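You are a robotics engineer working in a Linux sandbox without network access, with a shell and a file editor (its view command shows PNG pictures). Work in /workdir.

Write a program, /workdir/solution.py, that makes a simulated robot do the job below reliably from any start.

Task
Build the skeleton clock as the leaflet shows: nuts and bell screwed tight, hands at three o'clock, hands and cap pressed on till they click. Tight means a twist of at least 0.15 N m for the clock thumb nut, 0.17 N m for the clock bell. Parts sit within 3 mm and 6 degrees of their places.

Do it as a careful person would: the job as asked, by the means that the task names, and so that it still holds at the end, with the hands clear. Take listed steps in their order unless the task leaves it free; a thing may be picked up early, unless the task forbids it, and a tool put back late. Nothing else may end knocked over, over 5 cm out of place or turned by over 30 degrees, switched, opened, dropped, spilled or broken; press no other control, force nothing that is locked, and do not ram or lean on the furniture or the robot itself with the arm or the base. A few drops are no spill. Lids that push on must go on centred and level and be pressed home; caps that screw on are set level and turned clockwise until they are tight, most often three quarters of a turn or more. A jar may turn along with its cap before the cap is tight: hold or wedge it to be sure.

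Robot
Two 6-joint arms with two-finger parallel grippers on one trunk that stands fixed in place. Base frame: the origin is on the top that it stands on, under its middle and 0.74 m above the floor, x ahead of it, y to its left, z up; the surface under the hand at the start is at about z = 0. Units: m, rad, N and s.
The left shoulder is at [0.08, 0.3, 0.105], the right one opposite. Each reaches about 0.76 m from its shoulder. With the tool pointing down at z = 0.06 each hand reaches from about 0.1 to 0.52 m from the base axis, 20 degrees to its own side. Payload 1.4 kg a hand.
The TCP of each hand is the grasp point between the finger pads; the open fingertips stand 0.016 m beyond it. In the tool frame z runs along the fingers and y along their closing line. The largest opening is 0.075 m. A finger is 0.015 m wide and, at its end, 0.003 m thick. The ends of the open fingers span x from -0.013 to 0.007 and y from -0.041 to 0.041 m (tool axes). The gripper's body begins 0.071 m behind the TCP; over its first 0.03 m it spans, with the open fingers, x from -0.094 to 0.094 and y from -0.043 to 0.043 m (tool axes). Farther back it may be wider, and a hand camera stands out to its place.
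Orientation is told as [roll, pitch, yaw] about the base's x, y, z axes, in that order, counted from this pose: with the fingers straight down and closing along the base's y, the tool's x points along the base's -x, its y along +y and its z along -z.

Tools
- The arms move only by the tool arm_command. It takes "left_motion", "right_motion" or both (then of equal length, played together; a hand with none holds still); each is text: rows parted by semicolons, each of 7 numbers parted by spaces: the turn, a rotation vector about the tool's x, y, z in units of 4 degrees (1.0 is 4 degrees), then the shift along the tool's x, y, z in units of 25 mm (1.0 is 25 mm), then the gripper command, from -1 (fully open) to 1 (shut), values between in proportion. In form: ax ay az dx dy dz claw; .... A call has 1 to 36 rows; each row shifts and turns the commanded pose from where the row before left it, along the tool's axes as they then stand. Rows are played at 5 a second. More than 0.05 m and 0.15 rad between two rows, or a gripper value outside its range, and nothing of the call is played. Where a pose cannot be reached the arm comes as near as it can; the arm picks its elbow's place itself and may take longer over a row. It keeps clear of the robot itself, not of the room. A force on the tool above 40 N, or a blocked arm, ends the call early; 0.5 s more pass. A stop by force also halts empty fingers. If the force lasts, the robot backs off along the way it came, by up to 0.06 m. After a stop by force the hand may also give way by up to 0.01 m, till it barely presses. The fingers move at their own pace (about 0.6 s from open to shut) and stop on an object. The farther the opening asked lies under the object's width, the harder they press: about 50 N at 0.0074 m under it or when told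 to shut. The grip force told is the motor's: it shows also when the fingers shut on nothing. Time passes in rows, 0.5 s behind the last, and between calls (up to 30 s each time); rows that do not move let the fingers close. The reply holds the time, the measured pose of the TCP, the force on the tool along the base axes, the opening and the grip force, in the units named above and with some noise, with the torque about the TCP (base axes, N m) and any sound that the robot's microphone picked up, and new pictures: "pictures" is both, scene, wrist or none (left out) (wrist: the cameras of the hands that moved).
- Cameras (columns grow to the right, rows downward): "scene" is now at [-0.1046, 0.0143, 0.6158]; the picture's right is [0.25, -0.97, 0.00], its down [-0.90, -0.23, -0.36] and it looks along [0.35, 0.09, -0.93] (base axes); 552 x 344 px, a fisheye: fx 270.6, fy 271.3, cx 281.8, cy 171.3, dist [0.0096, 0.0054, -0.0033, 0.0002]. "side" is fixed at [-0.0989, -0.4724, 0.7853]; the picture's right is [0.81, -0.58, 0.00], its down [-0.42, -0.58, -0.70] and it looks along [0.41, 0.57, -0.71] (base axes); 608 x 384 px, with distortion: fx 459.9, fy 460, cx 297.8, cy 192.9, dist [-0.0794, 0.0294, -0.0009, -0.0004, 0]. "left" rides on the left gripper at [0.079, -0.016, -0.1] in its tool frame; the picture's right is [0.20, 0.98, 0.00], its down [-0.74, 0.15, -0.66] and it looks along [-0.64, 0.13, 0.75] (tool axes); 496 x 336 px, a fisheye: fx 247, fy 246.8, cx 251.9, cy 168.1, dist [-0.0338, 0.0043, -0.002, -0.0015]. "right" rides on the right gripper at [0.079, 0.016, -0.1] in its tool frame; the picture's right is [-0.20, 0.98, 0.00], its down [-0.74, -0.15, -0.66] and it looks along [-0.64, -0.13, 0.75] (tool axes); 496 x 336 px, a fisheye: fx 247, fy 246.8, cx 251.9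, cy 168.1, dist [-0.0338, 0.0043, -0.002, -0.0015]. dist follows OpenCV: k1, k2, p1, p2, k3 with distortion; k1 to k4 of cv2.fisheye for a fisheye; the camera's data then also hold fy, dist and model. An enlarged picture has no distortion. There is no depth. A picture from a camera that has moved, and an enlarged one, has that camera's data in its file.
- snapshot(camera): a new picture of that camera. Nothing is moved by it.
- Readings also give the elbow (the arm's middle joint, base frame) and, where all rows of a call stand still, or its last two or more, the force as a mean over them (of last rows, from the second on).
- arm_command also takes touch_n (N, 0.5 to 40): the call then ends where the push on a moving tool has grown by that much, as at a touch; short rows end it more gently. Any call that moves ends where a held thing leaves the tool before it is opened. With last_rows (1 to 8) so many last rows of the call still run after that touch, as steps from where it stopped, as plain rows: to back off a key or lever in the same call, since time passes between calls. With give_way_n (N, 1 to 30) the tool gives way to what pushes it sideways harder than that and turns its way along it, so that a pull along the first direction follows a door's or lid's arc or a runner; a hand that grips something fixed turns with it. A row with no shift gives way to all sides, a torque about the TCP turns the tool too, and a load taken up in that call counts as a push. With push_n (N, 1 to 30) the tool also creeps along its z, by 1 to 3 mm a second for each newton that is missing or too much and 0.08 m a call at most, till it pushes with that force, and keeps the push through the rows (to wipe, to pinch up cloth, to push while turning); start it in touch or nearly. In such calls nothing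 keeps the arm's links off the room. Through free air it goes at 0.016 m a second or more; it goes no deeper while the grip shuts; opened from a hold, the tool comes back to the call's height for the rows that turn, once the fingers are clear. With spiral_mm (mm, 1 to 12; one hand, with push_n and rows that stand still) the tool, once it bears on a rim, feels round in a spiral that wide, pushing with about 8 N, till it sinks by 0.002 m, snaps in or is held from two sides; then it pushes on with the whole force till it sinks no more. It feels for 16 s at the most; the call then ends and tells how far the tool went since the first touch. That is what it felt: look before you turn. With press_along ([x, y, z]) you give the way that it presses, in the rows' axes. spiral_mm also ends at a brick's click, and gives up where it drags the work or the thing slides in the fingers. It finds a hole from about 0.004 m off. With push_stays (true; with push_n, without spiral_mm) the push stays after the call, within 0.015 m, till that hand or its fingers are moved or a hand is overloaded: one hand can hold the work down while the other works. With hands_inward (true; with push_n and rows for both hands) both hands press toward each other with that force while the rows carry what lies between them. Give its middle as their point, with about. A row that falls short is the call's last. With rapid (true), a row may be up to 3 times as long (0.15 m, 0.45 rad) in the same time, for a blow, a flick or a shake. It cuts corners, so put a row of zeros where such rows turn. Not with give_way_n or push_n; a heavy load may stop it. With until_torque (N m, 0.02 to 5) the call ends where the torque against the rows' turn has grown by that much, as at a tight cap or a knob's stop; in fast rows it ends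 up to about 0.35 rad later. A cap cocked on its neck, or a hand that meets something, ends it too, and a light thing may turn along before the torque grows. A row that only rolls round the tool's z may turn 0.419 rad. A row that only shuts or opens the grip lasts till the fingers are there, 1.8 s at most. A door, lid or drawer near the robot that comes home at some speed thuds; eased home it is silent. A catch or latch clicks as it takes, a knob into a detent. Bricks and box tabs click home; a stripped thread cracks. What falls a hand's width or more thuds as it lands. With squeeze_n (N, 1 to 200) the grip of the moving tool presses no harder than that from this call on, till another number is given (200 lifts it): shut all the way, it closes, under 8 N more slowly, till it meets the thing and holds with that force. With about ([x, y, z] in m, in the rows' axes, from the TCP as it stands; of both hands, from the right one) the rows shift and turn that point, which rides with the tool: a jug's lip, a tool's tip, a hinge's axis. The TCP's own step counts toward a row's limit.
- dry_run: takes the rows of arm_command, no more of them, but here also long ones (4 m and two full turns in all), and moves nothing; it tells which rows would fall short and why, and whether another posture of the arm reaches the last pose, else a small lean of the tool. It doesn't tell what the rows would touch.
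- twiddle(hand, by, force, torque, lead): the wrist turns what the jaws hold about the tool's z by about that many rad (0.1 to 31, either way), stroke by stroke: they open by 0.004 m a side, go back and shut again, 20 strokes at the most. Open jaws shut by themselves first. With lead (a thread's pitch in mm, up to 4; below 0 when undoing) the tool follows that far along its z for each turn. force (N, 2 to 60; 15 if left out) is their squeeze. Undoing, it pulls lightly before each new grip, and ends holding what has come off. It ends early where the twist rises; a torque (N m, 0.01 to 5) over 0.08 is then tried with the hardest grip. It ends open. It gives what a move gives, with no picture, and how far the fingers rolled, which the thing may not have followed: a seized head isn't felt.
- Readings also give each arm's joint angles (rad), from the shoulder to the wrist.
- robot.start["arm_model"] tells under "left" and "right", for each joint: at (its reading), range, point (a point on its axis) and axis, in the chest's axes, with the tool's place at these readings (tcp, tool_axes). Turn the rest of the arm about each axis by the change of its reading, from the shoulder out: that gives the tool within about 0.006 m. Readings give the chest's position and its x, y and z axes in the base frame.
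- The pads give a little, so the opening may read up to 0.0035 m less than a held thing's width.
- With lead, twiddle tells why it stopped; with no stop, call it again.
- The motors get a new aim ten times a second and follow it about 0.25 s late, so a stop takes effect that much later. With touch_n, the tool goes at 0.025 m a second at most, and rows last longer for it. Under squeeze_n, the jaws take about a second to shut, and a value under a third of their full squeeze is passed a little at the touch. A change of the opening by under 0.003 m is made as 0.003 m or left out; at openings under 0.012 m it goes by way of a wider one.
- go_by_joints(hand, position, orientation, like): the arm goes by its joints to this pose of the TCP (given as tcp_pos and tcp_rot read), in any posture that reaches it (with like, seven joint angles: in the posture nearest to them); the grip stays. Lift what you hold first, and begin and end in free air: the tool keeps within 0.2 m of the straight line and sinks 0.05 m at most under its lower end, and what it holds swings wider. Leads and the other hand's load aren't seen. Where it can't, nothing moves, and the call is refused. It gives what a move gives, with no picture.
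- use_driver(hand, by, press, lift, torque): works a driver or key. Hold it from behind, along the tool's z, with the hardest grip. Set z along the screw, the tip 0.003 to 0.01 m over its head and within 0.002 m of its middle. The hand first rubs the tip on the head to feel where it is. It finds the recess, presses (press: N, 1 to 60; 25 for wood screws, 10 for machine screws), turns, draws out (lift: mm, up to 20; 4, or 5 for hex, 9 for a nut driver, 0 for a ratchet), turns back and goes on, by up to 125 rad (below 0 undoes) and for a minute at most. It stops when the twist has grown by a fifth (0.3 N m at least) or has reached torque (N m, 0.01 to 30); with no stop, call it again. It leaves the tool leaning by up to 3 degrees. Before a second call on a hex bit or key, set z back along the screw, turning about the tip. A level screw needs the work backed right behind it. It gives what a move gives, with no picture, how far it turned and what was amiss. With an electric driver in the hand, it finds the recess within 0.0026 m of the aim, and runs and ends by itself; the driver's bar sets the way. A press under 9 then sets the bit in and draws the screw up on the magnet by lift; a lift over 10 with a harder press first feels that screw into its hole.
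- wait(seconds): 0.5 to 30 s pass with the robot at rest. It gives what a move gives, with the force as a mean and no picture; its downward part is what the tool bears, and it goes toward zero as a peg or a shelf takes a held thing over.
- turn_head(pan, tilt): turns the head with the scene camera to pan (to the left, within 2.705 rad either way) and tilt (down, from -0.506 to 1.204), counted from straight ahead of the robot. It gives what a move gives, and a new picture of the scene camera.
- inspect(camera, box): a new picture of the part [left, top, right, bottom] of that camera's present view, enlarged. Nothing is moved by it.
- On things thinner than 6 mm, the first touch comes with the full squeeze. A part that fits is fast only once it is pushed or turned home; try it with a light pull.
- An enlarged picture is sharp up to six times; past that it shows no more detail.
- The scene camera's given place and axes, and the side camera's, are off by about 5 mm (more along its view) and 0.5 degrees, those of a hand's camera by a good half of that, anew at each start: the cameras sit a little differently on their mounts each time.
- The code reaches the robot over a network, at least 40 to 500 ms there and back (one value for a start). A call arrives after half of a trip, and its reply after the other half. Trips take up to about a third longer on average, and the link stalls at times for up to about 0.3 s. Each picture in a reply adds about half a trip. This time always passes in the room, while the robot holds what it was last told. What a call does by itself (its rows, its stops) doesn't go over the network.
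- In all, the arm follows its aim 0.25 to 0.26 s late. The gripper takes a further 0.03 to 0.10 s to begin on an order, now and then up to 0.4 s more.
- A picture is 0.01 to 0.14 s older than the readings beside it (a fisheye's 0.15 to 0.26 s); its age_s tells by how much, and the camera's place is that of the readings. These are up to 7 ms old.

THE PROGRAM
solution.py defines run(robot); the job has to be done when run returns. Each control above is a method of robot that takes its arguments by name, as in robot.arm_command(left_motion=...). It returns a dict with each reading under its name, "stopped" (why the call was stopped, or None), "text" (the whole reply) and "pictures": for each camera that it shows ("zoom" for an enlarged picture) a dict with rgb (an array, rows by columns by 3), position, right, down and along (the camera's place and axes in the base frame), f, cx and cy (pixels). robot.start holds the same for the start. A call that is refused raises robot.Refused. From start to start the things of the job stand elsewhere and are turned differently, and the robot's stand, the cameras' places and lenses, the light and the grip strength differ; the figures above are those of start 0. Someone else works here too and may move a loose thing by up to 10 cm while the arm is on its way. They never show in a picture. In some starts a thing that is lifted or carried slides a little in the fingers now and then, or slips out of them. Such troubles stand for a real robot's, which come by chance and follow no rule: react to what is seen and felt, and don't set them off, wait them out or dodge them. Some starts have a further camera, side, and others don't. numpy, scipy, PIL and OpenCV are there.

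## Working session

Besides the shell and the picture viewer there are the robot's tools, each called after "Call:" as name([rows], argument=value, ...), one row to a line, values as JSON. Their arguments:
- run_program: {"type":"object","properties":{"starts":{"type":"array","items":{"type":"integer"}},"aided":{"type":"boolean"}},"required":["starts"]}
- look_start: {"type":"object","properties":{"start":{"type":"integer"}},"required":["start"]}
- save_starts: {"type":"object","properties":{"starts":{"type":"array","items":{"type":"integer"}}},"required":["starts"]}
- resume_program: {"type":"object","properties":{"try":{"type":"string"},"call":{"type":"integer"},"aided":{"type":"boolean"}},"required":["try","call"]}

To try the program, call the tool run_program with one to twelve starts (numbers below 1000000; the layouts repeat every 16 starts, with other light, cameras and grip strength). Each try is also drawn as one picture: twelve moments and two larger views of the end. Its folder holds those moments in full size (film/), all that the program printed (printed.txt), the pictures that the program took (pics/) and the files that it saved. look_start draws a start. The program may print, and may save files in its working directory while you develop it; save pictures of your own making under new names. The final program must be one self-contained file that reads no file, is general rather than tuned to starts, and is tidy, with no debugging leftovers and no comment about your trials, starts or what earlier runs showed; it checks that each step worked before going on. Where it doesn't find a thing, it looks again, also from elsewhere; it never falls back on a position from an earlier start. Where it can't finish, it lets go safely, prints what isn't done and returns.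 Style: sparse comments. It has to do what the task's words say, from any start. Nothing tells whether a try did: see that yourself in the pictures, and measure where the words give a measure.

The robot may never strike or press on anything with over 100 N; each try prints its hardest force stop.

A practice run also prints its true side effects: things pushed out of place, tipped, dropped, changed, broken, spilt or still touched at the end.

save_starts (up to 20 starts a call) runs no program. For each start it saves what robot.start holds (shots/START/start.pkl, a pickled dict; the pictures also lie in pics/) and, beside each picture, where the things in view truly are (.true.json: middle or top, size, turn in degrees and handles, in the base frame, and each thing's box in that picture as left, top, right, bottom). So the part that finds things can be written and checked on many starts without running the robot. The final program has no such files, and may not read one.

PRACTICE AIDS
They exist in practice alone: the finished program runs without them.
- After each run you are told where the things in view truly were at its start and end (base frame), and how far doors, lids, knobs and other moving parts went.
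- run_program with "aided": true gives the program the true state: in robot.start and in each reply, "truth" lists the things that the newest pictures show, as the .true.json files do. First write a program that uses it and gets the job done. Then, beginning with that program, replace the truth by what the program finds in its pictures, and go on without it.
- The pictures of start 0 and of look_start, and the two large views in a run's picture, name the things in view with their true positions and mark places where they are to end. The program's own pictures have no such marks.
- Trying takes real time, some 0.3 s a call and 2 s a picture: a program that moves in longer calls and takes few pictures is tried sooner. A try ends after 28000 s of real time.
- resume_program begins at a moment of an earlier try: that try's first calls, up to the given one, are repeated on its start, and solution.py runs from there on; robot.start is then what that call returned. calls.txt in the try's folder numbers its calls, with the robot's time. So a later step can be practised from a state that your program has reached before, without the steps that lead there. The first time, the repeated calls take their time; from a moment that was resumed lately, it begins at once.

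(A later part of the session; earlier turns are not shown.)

```bash
cd /workdir; mkdir -p v; python3 -c "
from PIL import Image
for cam in ['scene','side']:
  for g in range(2):
    ims=[Image.open(f'shots/{s}/pics/000_{cam}.png').convert('RGB') for s in range(g*8,g*8+8) if __import__('os').path.exists(f'shots/{s}/pics/000_{cam}.png')]
    w,h=ims[0].size
    W=Image.new('RGB',(w*3,h*3))
    for i,im in enumerate(ims): W.paste(im,((i%3)*w,(i//3)*h))
    W.save(f'v/{cam}{g}.png')
"
```

```text
(no output)
```

View /workdir/v/scene0.png

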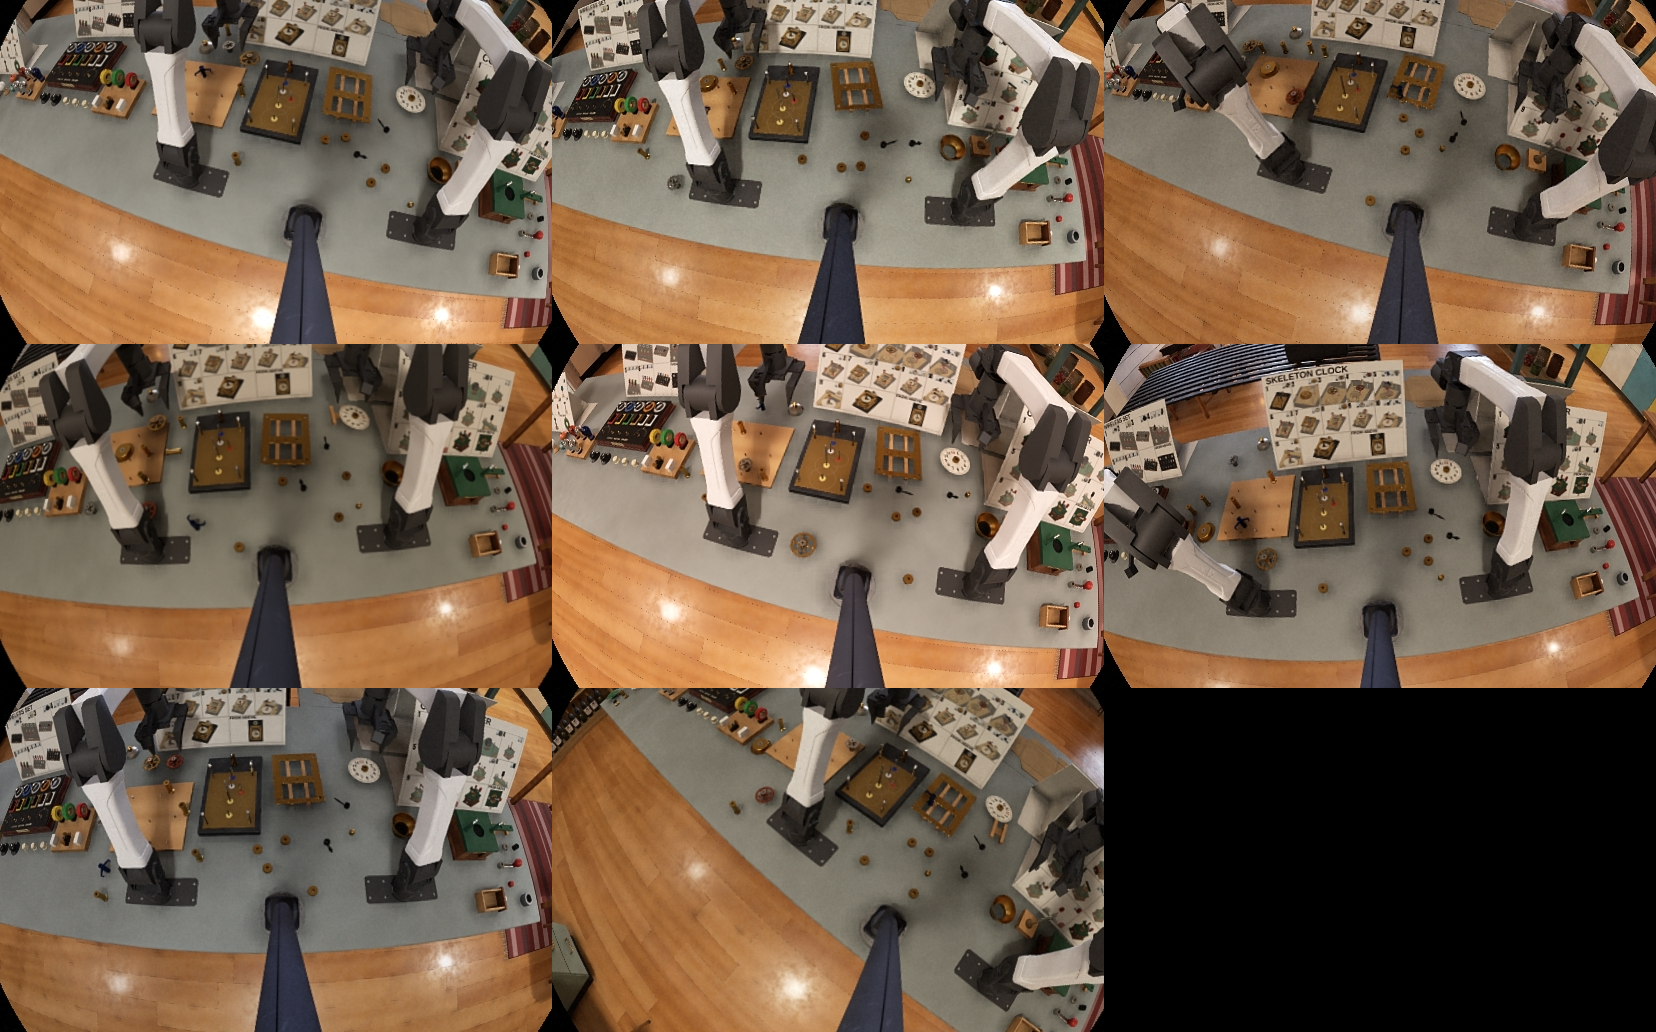

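View /workdir/v/side0.png

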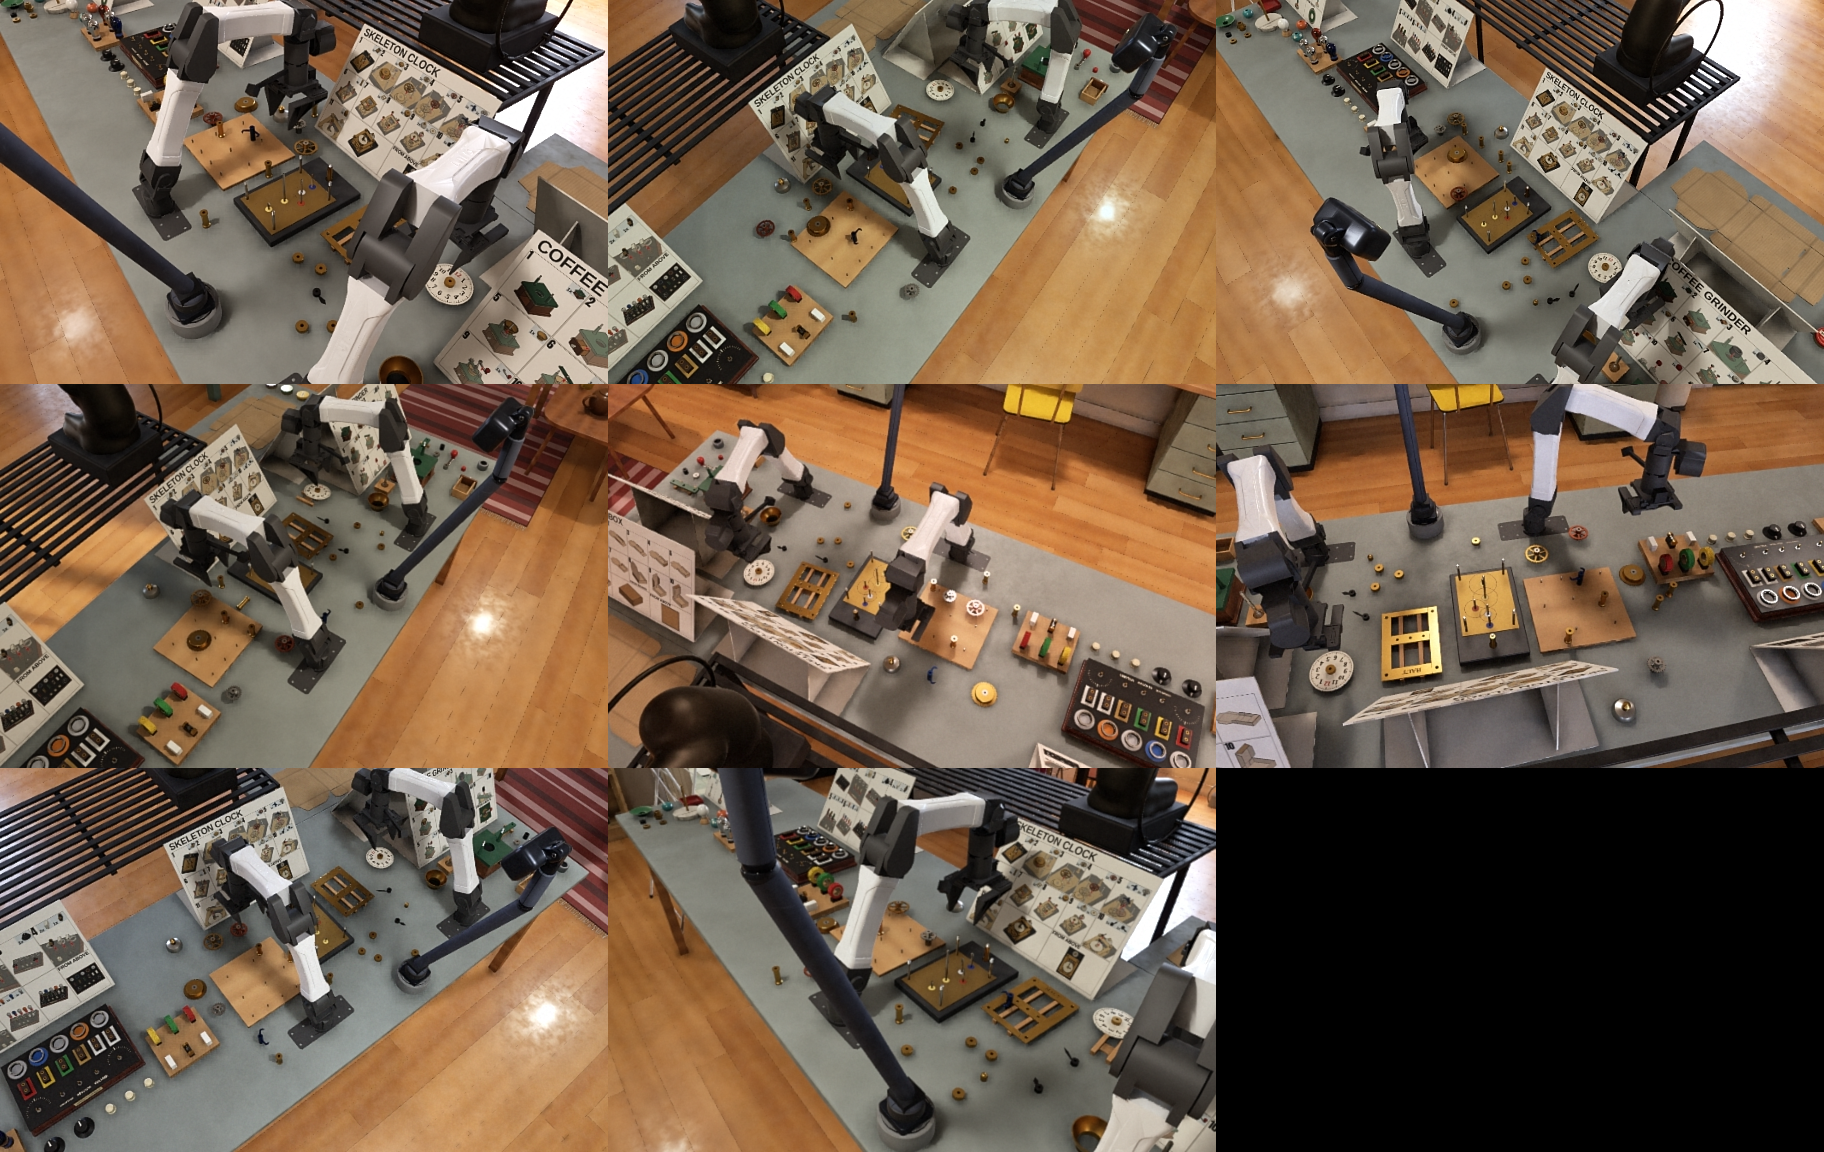

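```bash
cd /workdir; cat > solution.py <<'E'
import numpy as np
def run(robot):
    r=robot.turn_head(pan=0.15,tilt=0.75)
    print(r['text'])
    print(r.keys())
    p=r['pictures']['scene']
    for box in ([180,60,400,230],):
        r=robot.inspect(camera='scene',box=box)
        print(r['text'])
        print({k:(v if k!='rgb' else v.shape) for k,v in r['pictures']['zoom'].items()})
    r=robot.inspect(camera='left',box=[170,100,310,200])
    print(r['text'])
    print({k:(v if k!='rgb' else v.shape) for k,v in r['pictures']['zoom'].items()})
    r=robot.inspect(camera='right',box=[180,70,300,170])
    print({k:(v if k!='rgb' else v.shape) for k,v in r['pictures']['zoom'].items()})
    print([m for m in dir(robot) if not m.startswith('_')])
E
```

```text
(no output)
```

Call:
run_program(starts=[5], aided=true)

```text
start 5: the program ran to its end; ended at 2 s after 4 calls; force stops 0; side effects: none; picture: runs/002_start5/film.png
truly, at the start (base frame, m): spring barrel middle [0.274, 0.519, 0.008], turned 80.0 degrees; large brass wheel middle [0.174, 0.284, 0.017], turned -20.0 degrees; copper wheel middle [0.122, 0.411, 0.019], turned -8.0 degrees; steel escape wheel middle [0.539, 0.474, 0.021], turned 23.0 degrees; blue anchor middle [0.277, 0.368, 0.031], turned -56.0 degrees; clock pillar middle [0.349, 0.59, 0.022], turned -111.0 degrees; clock pillar middle [0.353, 0.409, 0.032], turned -94.0 degrees; clock pillar middle [0.437, 0.302, 0.032], turned -4.0 degrees; clock pillar middle [0.381, 0.541, 0.022], turned -10.0 degrees; front plate middle [0.38, -0.055, 0.014], turned -90.0 degrees; enamel clock face middle [0.424, -0.231, 0.015], turned -102.0 degrees; clock thumb nut middle [0.094, 0.131, 0.007], turned 161.0 degrees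; clock thumb nut middle [0.174, -0.079, 0.007], turned 45.0 degrees; clock thumb nut middle [0.204, -0.139, 0.007], turned -9.0 degrees; clock thumb nut middle [0.144, -0.13, 0.007], turned 125.0 degrees; short hour hand middle [0.206, -0.209, 0.005], turned -109.0 degrees
truly, at the end (base frame, m): spring barrel middle [0.274, 0.519, 0.008], turned 80.0 degrees; large brass wheel middle [0.174, 0.284, 0.017], turned -20.0 degrees; copper wheel middle [0.122, 0.411, 0.019], turned -8.0 degrees; steel escape wheel middle [0.539, 0.474, 0.021], turned 23.0 degrees; blue anchor middle [0.277, 0.368, 0.031], turned -56.0 degrees; clock pillar middle [0.349, 0.59, 0.022], turned -111.0 degrees; clock pillar middle [0.353, 0.409, 0.032], turned -94.0 degrees; clock pillar middle [0.437, 0.302, 0.032], turned -4.0 degrees; clock pillar middle [0.381, 0.541, 0.022], turned -10.0 degrees; front plate middle [0.38, -0.055, 0.014], turned -90.0 degrees; enamel clock face middle [0.424, -0.231, 0.015], turned -102.0 degrees; clock thumb nut middle [0.094, 0.131, 0.007], turned 161.0 degrees; clock thumb nut middle [0.174, -0.079, 0.007], turned 45.0 degrees; clock thumb nut middle [0.204, -0.139, 0.007], turned -9.0 degrees; clock thumb nut middle [0.144, -0.13, 0.007], turned 125.0 degrees; short hour hand middle [0.206, -0.209, 0.005], turned -109.0 degrees
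t: 1.2
left_tcp_pos: [0.157, 0.537, 0.1325]
left_tcp_rot: [-0.004, 0.012, 0.012]
left_contact_force: [-0.9, 0.2, 0.3]
left_wrist_torque: [-0.01, 0.01, 0.03]
left_finger_gap: 0.0749
left_grasp_force: 0.1
left_joint angles: [-1.03, 0.023, 0.0, 1.775, 1.353, 1.58, -1.018]
left_elbow: [0.073, 0.322, 0.369]
right_tcp_pos: [0.3891, -0.2188, 0.1308]
right_tcp_rot: [0.009, -0.006, 0.011]
right_contact_force: [-0.3, -0.1, -0.8]
right_wrist_torque: [0.02, -0.05, -0.02]
right_finger_gap: 0.0749
right_grasp_force: 0.1
right_joint angles: [0.213, 0.428, 0.0, 1.279, 1.428, 1.564, 0.201]
right_elbow: [0.1872, -0.273, 0.3447]
chest position: [-0.0002, -0.0, 0.1049]
chest axes: [[1.0, 0.0, 0.0], [0.0, 1.0, 0.0], [0.0, 0.0, 1.0]]
head pan, tilt: [0.148, 0.752]
dict_keys(['stopped', 'text', 't', 'left_tcp_pos', 'left_tcp_rot', 'left_contact_force', 'left_wrist_torque', 'left_finger_gap', 'left_grasp_force', 'left_joint angles', 'left_elbow', 'right_tcp_pos', 'right_tcp_rot', 'right_contact_force', 'right_wrist_torque', 'right_finger_gap', 'right_grasp_force', 'right_joint angles', 'right_elbow', 'chest position', 'chest axes', 'head pan, tilt', 'truth', 'pictures'])
2.23 times; it has an f, cx and cy of its own
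{'position': array([-0.0756,  0.0127,  0.6483]), 'right': array([ 0.1478, -0.989 ,  0.    ]), 'down': array([-0.6761, -0.101 , -0.7298]), 'along': array([ 0.7218,  0.1079, -0.6836]), 'f': 603.8, 'cx': 252.7, 'cy': 345.4, 'age_s': 0.177, 'rgb': (552, 552, 3)}
3.33 times; it has an f, cx and cy of its own
{'position': array([0.0793, 0.5199, 0.2337]), 'right': array([-2.148e-01,  9.767e-01,  2.000e-04]), 'down': array([0.7439, 0.1635, 0.6481]), 'along': array([ 0.6329,  0.1393, -0.7616]), 'f': 822.0, 'cx': 292.5, 'cy': 313.9, 'age_s': 0.236, 'rgb': (496, 496, 3)}
{'position': array([ 0.3095, -0.2037,  0.2312]), 'right': array([0.192 , 0.9814, 0.0109]), 'down': array([ 0.7361, -0.1513,  0.6599]), 'along': array([ 0.6491, -0.1186, -0.7514]), 'f': 935.6, 'cx': 299.3, 'cy': 448.5, 'age_s': 0.212, 'rgb': (496, 496, 3)}
['Refused', 'start']
```

```bash
cd /workdir; ls -R runs/002_start5; cat runs/002_start5/calls.txt; cat runs/002_start5/pics/*zoom*.json
```

```text
runs/002_start5:
calls.txt
film
film.png
pics
printed.txt
solution.py

runs/002_start5/film:
00_0s.png
01_0s.png
02_0s.png
03_1s.png
04_1s.png
05_1s.png
06_1s.png
07_1s.png
08_1s.png
09_2s.png
10_2s.png
11_2s.png

runs/002_start5/pics:
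000_left.json
000_left.png
000_right.json
000_right.png
000_scene.json
000_scene.png
000_side.json
000_side.png
001_scene.json
001_scene.png
002_zoom.json
002_zoom.png
003_zoom.json
003_zoom.png
004_zoom.json
004_zoom.png
1 1.2 s turn_head
2 1.4 s inspect
3 1.5 s inspect
4 1.6 s inspect
{"position": [-0.0756, 0.0127, 0.6483], "right": [0.1478, -0.989, 0.0], "down": [-0.6761, -0.101, -0.7298], "along": [0.7218, 0.1079, -0.6836], "f": 603.8, "cx": 252.7, "cy": 345.4, "age_s": 0.177}{"position": [0.0793, 0.5199, 0.2337], "right": [-0.2148, 0.9767, 0.0002], "down": [0.7439, 0.1635, 0.6481], "along": [0.6329, 0.1393, -0.7616], "f": 822.0, "cx": 292.5, "cy": 313.9, "age_s": 0.236}{"position": [0.3095, -0.2037, 0.2312], "right": [0.192, 0.9814, 0.0109], "down": [0.7361, -0.1513, 0.6599], "along": [0.6491, -0.1186, -0.7514], "f": 935.6, "cx": 299.3, "cy": 448.5, "age_s": 0.212}
```

View /workdir/runs/002_start5/pics/002_zoom.png

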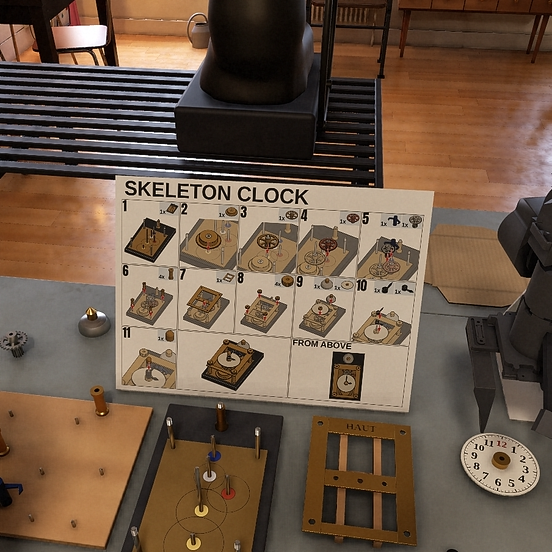

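View /workdir/runs/002_start5/pics/004_zoom.png

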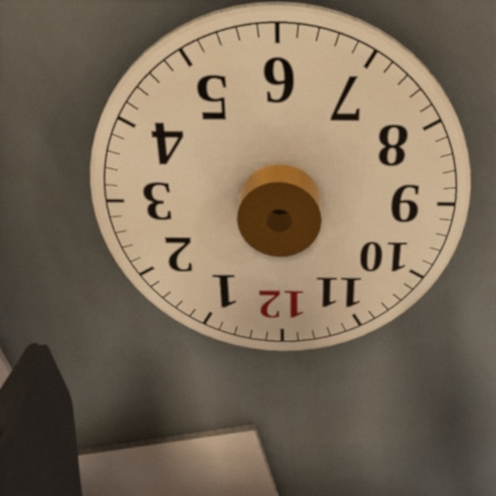

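View /workdir/runs/002_start5/film.png

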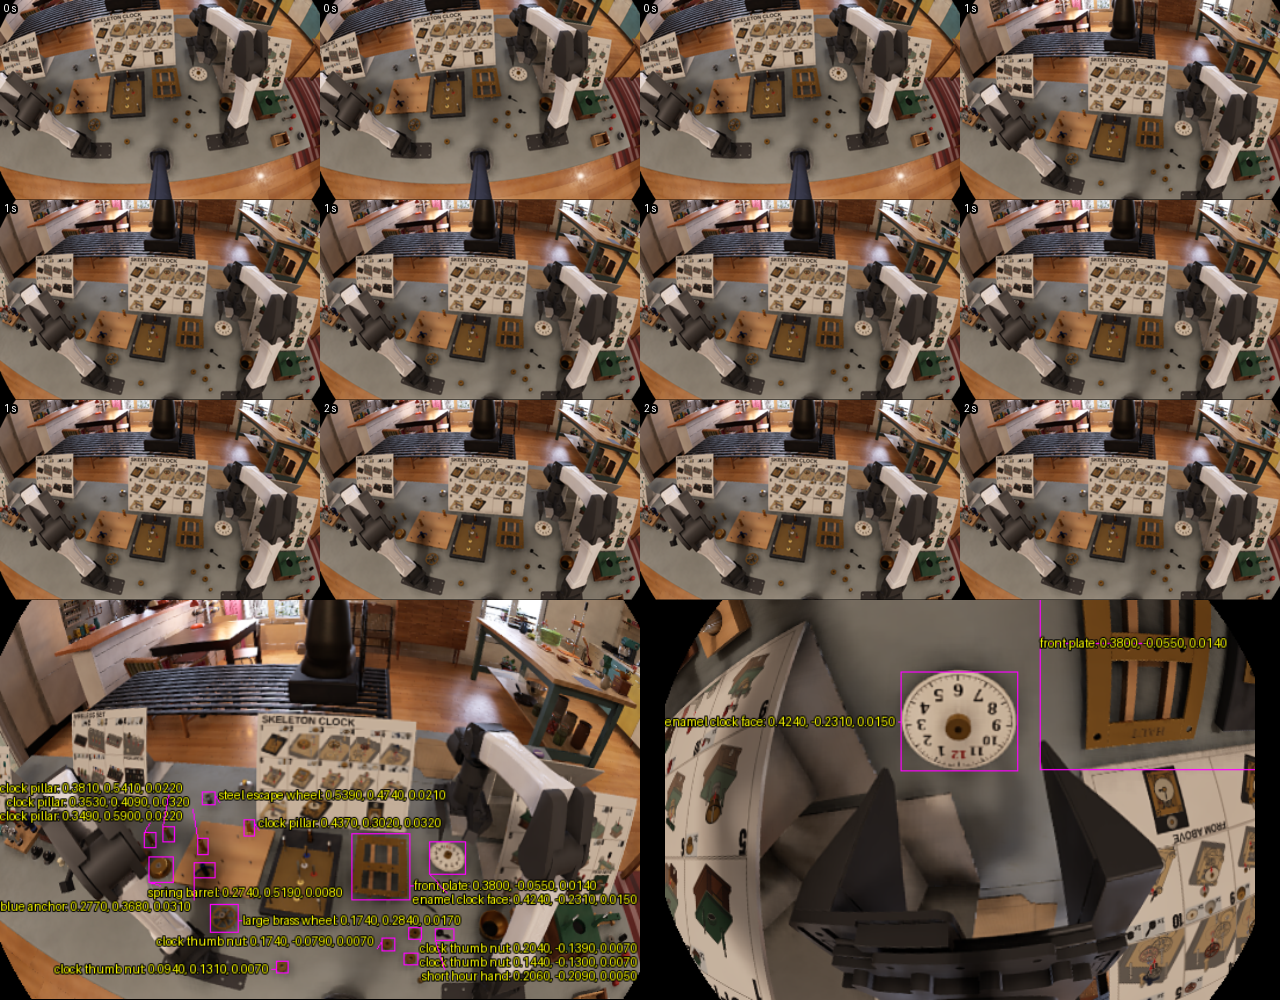

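```bash
cd /workdir; cat > solution.py <<'E'
import numpy as np, cv2
def proj(p,P):
    d=np.array(P)-p['position']
    c=np.array([d@p['right'],d@p['down'],d@p['along']])
    r=np.hypot(c[0],c[1]); th=np.arctan2(r,c[2]); k=p['dist']
    td=th*(1+k[0]*th**2+k[1]*th**4+k[2]*th**6+k[3]*th**8)
    return np.array([p['cx']+p['f']*td*c[0]/r,p['cy']+p['fy']*td*c[1]/r])
def run(robot):
    r=robot.turn_head(pan=0.15,tilt=0.75)
    p=r['pictures']['scene']
    for x in (222,265,308):
      for y in (98,140):
        r=robot.inspect(camera='scene',box=[x,y,x+56,y+56])
        print(r['text'])
    r=robot.turn_head(pan=0.15,tilt=1.0)
    p=r['pictures']['scene']
    for P in ([0.36,0.13,0.02],[0.38,-0.055,0.014],[0.19,-0.14,0],[0.33,0.37,0.02],[0.53,0.42,0.02],[0.2,0.3,0],[0.33,0.55,0]):
        u=proj(p,P)
        r=robot.inspect(camera='scene',box=[int(u[0]-46),int(u[1]-46),int(u[0]+46),int(u[1]+46)])
        print(r['text'])
E
```

```text
(no output)
```

Call:
run_program(starts=[5])

```text
start 5: the program ran to its end; ended at 4 s after 15 calls; force stops 0; side effects: none; picture: runs/003_start5/film.png
truly, at the start (base frame, m): spring barrel middle [0.274, 0.519, 0.008], turned 80.0 degrees; large brass wheel middle [0.174, 0.284, 0.017], turned -20.0 degrees; copper wheel middle [0.122, 0.411, 0.019], turned -8.0 degrees; steel escape wheel middle [0.539, 0.474, 0.021], turned 23.0 degrees; blue anchor middle [0.277, 0.368, 0.031], turned -56.0 degrees; clock pillar middle [0.349, 0.59, 0.022], turned -111.0 degrees; clock pillar middle [0.353, 0.409, 0.032], turned -94.0 degrees; clock pillar middle [0.437, 0.302, 0.032], turned -4.0 degrees; clock pillar middle [0.381, 0.541, 0.022], turned -10.0 degrees; front plate middle [0.38, -0.055,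 0.014], turned -90.0 degrees; enamel clock face middle [0.424, -0.231, 0.015], turned -102.0 degrees; clock thumb nut middle [0.094, 0.131, 0.007], turned 161.0 degrees; clock thumb nut middle [0.174, -0.079, 0.007], turned 45.0 degrees; clock thumb nut middle [0.204, -0.139, 0.007], turned -9.0 degrees; clock thumb nut middle [0.144, -0.13, 0.007], turned 125.0 degrees; short hour hand middle [0.206, -0.209, 0.005], turned -109.0 degrees
truly, at the end (base frame, m): spring barrel middle [0.274, 0.519, 0.008], turned 80.0 degrees; large brass wheel middle [0.174, 0.284, 0.017], turned -20.0 degrees; copper wheel middle [0.122, 0.411, 0.019], turned -8.0 degrees; steel escape wheel middle [0.539, 0.474, 0.021], turned 23.0 degrees; blue anchor middle [0.277, 0.368, 0.031], turned -56.0 degrees; clock pillar middle [0.349, 0.59, 0.022], turned -111.0 degrees; clock pillar middle [0.353, 0.409, 0.032], turned -94.0 degrees; clock pillar middle [0.437, 0.302, 0.032], turned -4.0 degrees; clock pillar middle [0.381, 0.541, 0.022], turned -10.0 degrees; front plate middle [0.38, -0.055, 0.014], turned -90.0 degrees; enamel clock face middle [0.424, -0.231, 0.015], turned -102.0 degrees; clock thumb nut middle [0.094, 0.131, 0.007], turned 161.0 degrees; clock thumb nut middle [0.174, -0.079, 0.007], turned 45.0 degrees; clock thumb nut middle [0.204, -0.139, 0.007], turned -9.0 degrees; clock thumb nut middle [0.144, -0.13, 0.007], turned 125.0 degrees; short hour hand middle [0.206, -0.209, 0.005], turned -109.0 degrees
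7.61 times; it has an f, cx and cy of its own
7.61 times; it has an f, cx and cy of its own
7.61 times; it has an f, cx and cy of its own
7.61 times; it has an f, cx and cy of its own
7.61 times; it has an f, cx and cy of its own
7.61 times; it has an f, cx and cy of its own
5.79 times; it has an f, cx and cy of its own
5.65 times; it has an f, cx and cy of its own
5.21 times; it has an f, cx and cy of its own
5.01 times; it has an f, cx and cy of its own
4.81 times; it has an f, cx and cy of its own
5.15 times; it has an f, cx and cy of its own
4.20 times; it has an f, cx and cy of its own
```

```bash
cd /workdir; cat > mont.py <<'E'
import sys
from PIL import Image, ImageDraw
def mont(files,out,cols=3,size=None,label=True):
    ims=[Image.open(f).convert('RGB') if isinstance(f,str) else Image.fromarray(f) for f in files]
    if size:
        ims=[im.resize((size,int(im.size[1]*size/im.size[0])),Image.LANCZOS) for im in ims]
    w=max(i.size[0] for i in ims);h=max(i.size[1] for i in ims)
    rows=(len(ims)+cols-1)//cols
    W=Image.new('RGB',(w*min(cols,len(ims)),h*rows))
    d=ImageDraw.Draw(W)
    for i,im in enumerate(ims):
        W.paste(im,((i%cols)*w,(i//cols)*h))
        if label and isinstance(files[i],str): d.text(((i%cols)*w+3,(i//cols)*h+2),files[i].split('/')[-1][:-4],fill=(255,255,0))
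    W.save(out)
if __name__=='__main__':
    out=sys.argv[1];cols=int(sys.argv[2]);size=int(sys.argv[3])
    mont(sys.argv[4:],out,cols,size or None)
E
P=runs/003_start5/pics; python3 mont.py v/a.png 3 0 $P/002_zoom.png $P/004_zoom.png $P/006_zoom.png $P/003_zoom.png $P/005_zoom.png $P/007_zoom.png;  python3 mont.py v/b.png 3 0 $P/009_zoom.png $P/01[0-4]_zoom.png
```

```text
(no output)
```

View /workdir/v/a.png

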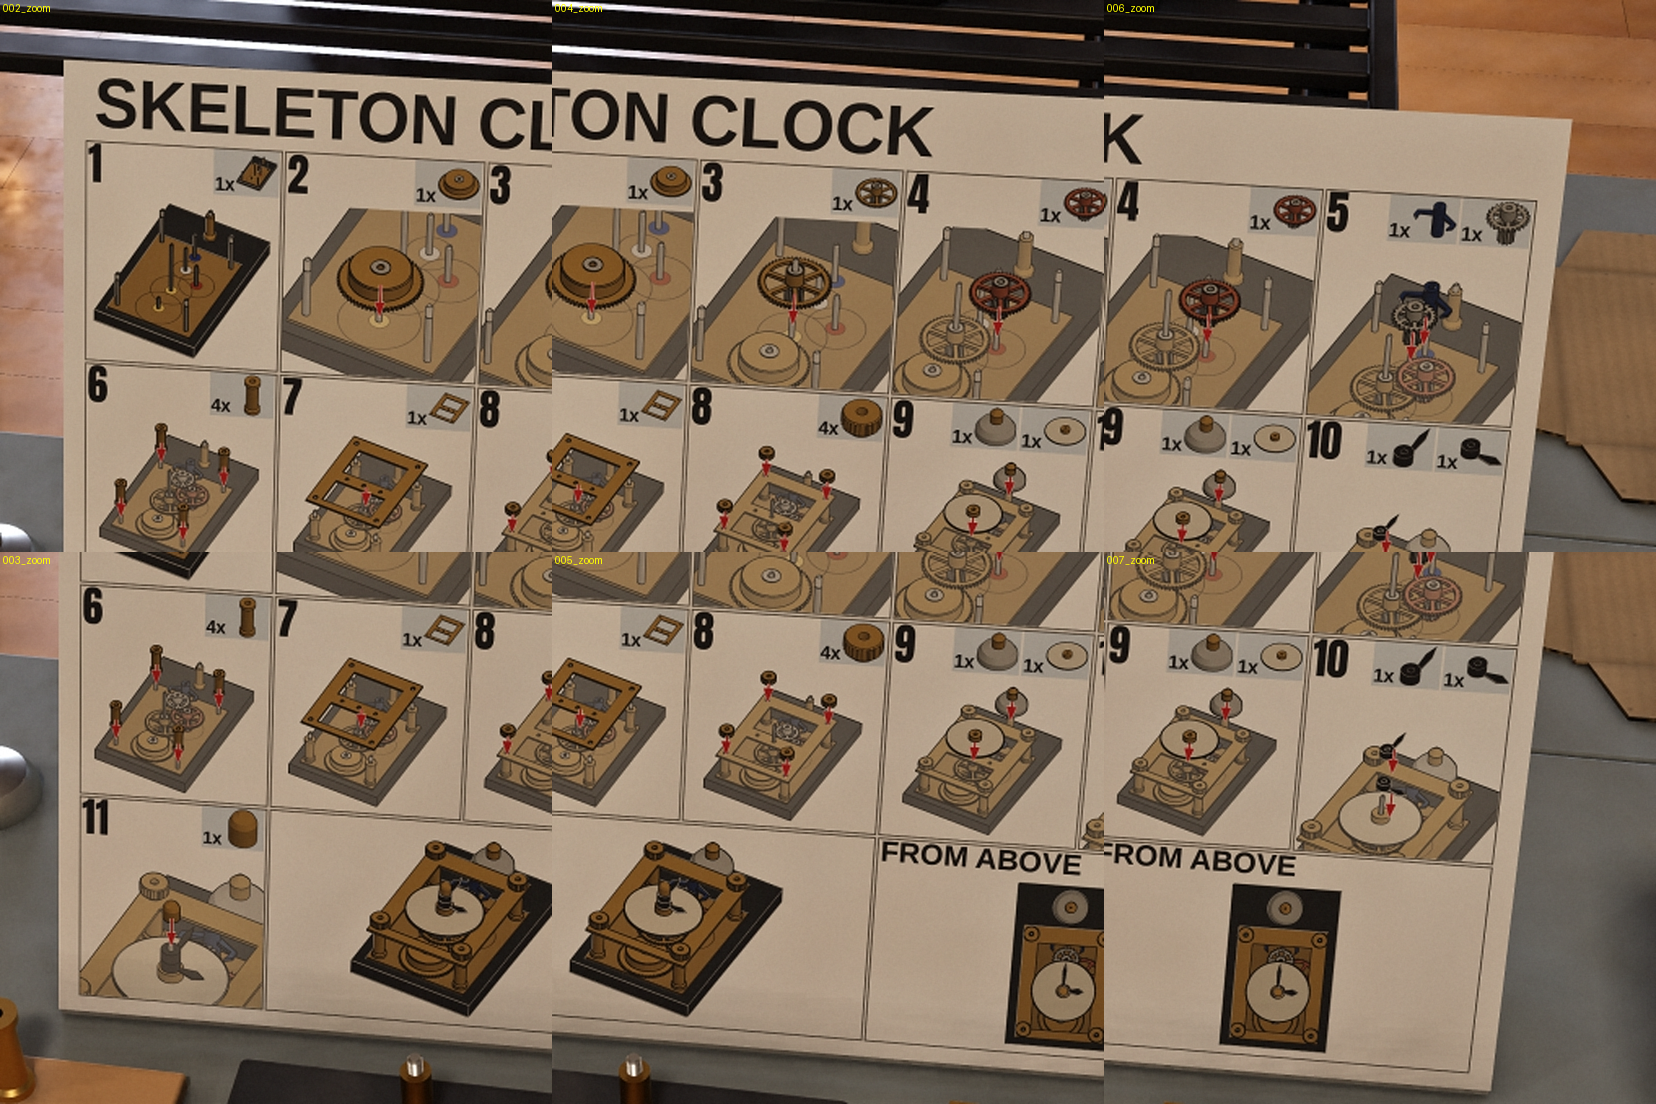

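View /workdir/v/b.png

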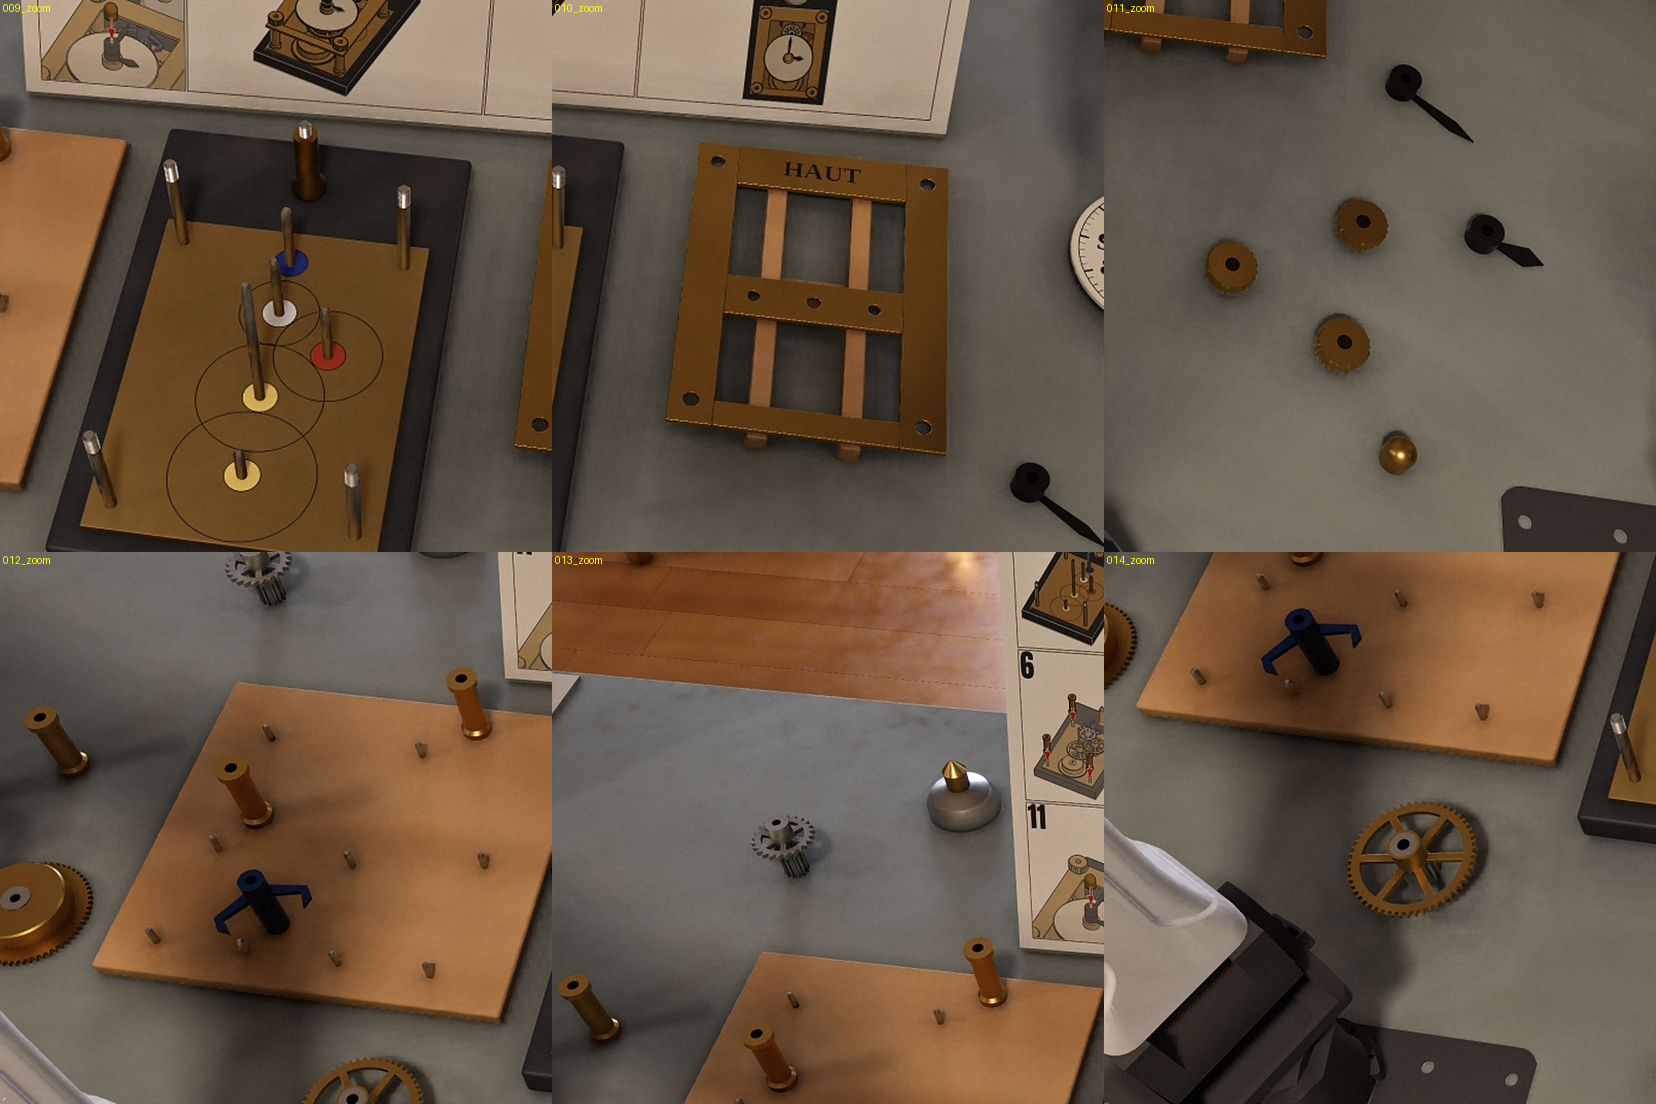

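```bash
cd /workdir; cat > truth.py <<'E'
import json,glob,pickle
def truth(s):
    T={}
    for f in glob.glob(f'/workdir/shots/{s}/pics/*.true.json'):
        for t in json.load(open(f))['things']:
            T[(t['name'],tuple(t['centre']))]=t
    return list(T.values())
E
python3 -c "
from truth import *
import numpy as np
for s in range(16):
    st=pickle.load(open(f'shots/{s}/start.pkl','rb'))
    T=truth(s)
    print(s,len(T),list(st['pictures']),[(t['name'],t['centre'],t['tilt'],t['yaw']) for t in T if t['tilt']>1 or t['foot_top_z'][0]>0.0121], [ (t['centre'][:2],t['yaw']) for t in T if t['name']=='front plate'])
import collections
D=collections.defaultdict(list)
for s in range(16):
    for t in truth(s): D[t['name']].append(t['centre'])
for k,v in D.items():
    v=np.array(v);print(k,len(v),v.min(0),v.max(0))
"; python3 -c "import matplotlib; print(matplotlib.__version__)"; python3 -c "import torch"; python3 -c "import mujoco"; python3 -c "import sklearn"; which gcc g++ clang; pip list 2>/dev/null
```

```text
0 16 ['scene', 'right', 'left', 'side'] [] [([0.399, -0.049], -88.0)]
1 16 ['scene', 'right', 'left', 'side'] [] [([0.405, -0.009], -80.0)]
2 16 ['scene', 'right', 'left', 'side'] [] [([0.411, 0.049], -95.0)]
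3 16 ['scene', 'right', 'left', 'side'] [('clock pillar', [0.343, 0.27, 0.008], 90, 0.0), ('enamel clock face', [0.431, -0.261, 0.01], 9, -172.0)] [([0.356, -0.048], -94.0)]
4 16 ['scene', 'right', 'left', 'side'] [] [([0.402, -0.056], -85.0)]
5 16 ['scene', 'right', 'left', 'side'] [] [([0.38, -0.055], -90.0)]
6 16 ['scene', 'right', 'left', 'side'] [] [([0.381, -0.047], -87.0)]
7 16 ['scene', 'right', 'left', 'side'] [('enamel clock face', [0.502, -0.087, 0.011], 5, -167.0)] [([0.39, 0.057], -91.0)]
8 16 ['scene', 'right', 'left', 'side'] [('clock pillar', [0.171, 0.381, 0.008], 90, -92.0), ('enamel clock face', [0.4, -0.21, 0.013], 8, -79.0)] [([0.401, -0.055], -99.0)]
9 16 ['scene', 'right', 'left', 'side'] [('spring barrel', [0.186, 0.487, 0.014], 11, 169.0), ('large brass wheel', [0.433, 0.278, 0.018], 21, 109.0)] [([0.394, -0.043], -87.0)]
10 16 ['scene', 'right', 'left', 'side'] [('blue anchor', [0.392, 0.049, 0.019], 67, 157.0)] [([0.374, 0.052], -90.0)]
11 16 ['scene', 'right', 'left', 'side'] [] [([0.388, -0.048], -83.0)]
12 16 ['scene', 'right', 'left', 'side'] [('enamel clock face', [0.426, -0.255, 0.01], 9, -171.0)] [([0.4, -0.061], -90.0)]
13 16 ['scene', 'right', 'left', 'side'] [] [([0.398, 0.062], -90.0)]
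14 16 ['scene', 'right', 'left', 'side'] [('enamel clock face', [0.438, -0.304, 0.009], 8, -175.0)] [([0.394, -0.112], -76.0)]
15 16 ['scene', 'right', 'left', 'side'] [('enamel clock face', [0.407, -0.149, 0.012], 11, -7.0)] [([0.38, 0.045], -90.0)]
spring barrel 16 [0.097 0.244 0.008] [0.615 0.618 0.018]
large brass wheel 16 [0.061 0.131 0.017] [0.616 0.653 0.027]
copper wheel 16 [0.077 0.187 0.019] [0.5   0.552 0.029]
steel escape wheel 16 [0.02  0.18  0.021] [0.539 0.639 0.031]
blue anchor 16 [0.112 0.049 0.019] [0.488 0.561 0.031]
clock pillar 64 [-0.002 -0.026  0.008] [0.65  0.622 0.032]
front plate 16 [ 0.356 -0.112  0.014] [0.411 0.062 0.014]
enamel clock face 16 [ 0.4   -0.304  0.009] [ 0.502 -0.087  0.015]
clock thumb nut 64 [ 0.037 -0.225  0.007] [0.273 0.193 0.007]
short hour hand 16 [ 0.173 -0.29   0.005] [ 0.301 -0.033  0.005]Traceback (most recent call last):
  File "<string>", line 1, in <module>
    import matplotlib; print(matplotlib.__version__)
    ^^^^^^^^^^^^^^^^^
ModuleNotFoundError: No module named 'matplotlib'
Traceback (most recent call last):
  File "<string>", line 1, in <module>
    import torch
ModuleNotFoundError: No module named 'torch'
Traceback (most recent call last):
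  File "<string>", line 1, in <module>
    import sklearn
ModuleNotFoundError: No module named 'sklearn'
which: no gcc in (/usr/local/sbin:/usr/local/bin:/usr/sbin:/usr/bin:/sbin:/bin)
which: no g++ in (/usr/local/sbin:/usr/local/bin:/usr/sbin:/usr/bin:/sbin:/bin)
which: no clang in (/usr/local/sbin:/usr/local/bin:/usr/sbin:/usr/bin:/sbin:/bin)
```

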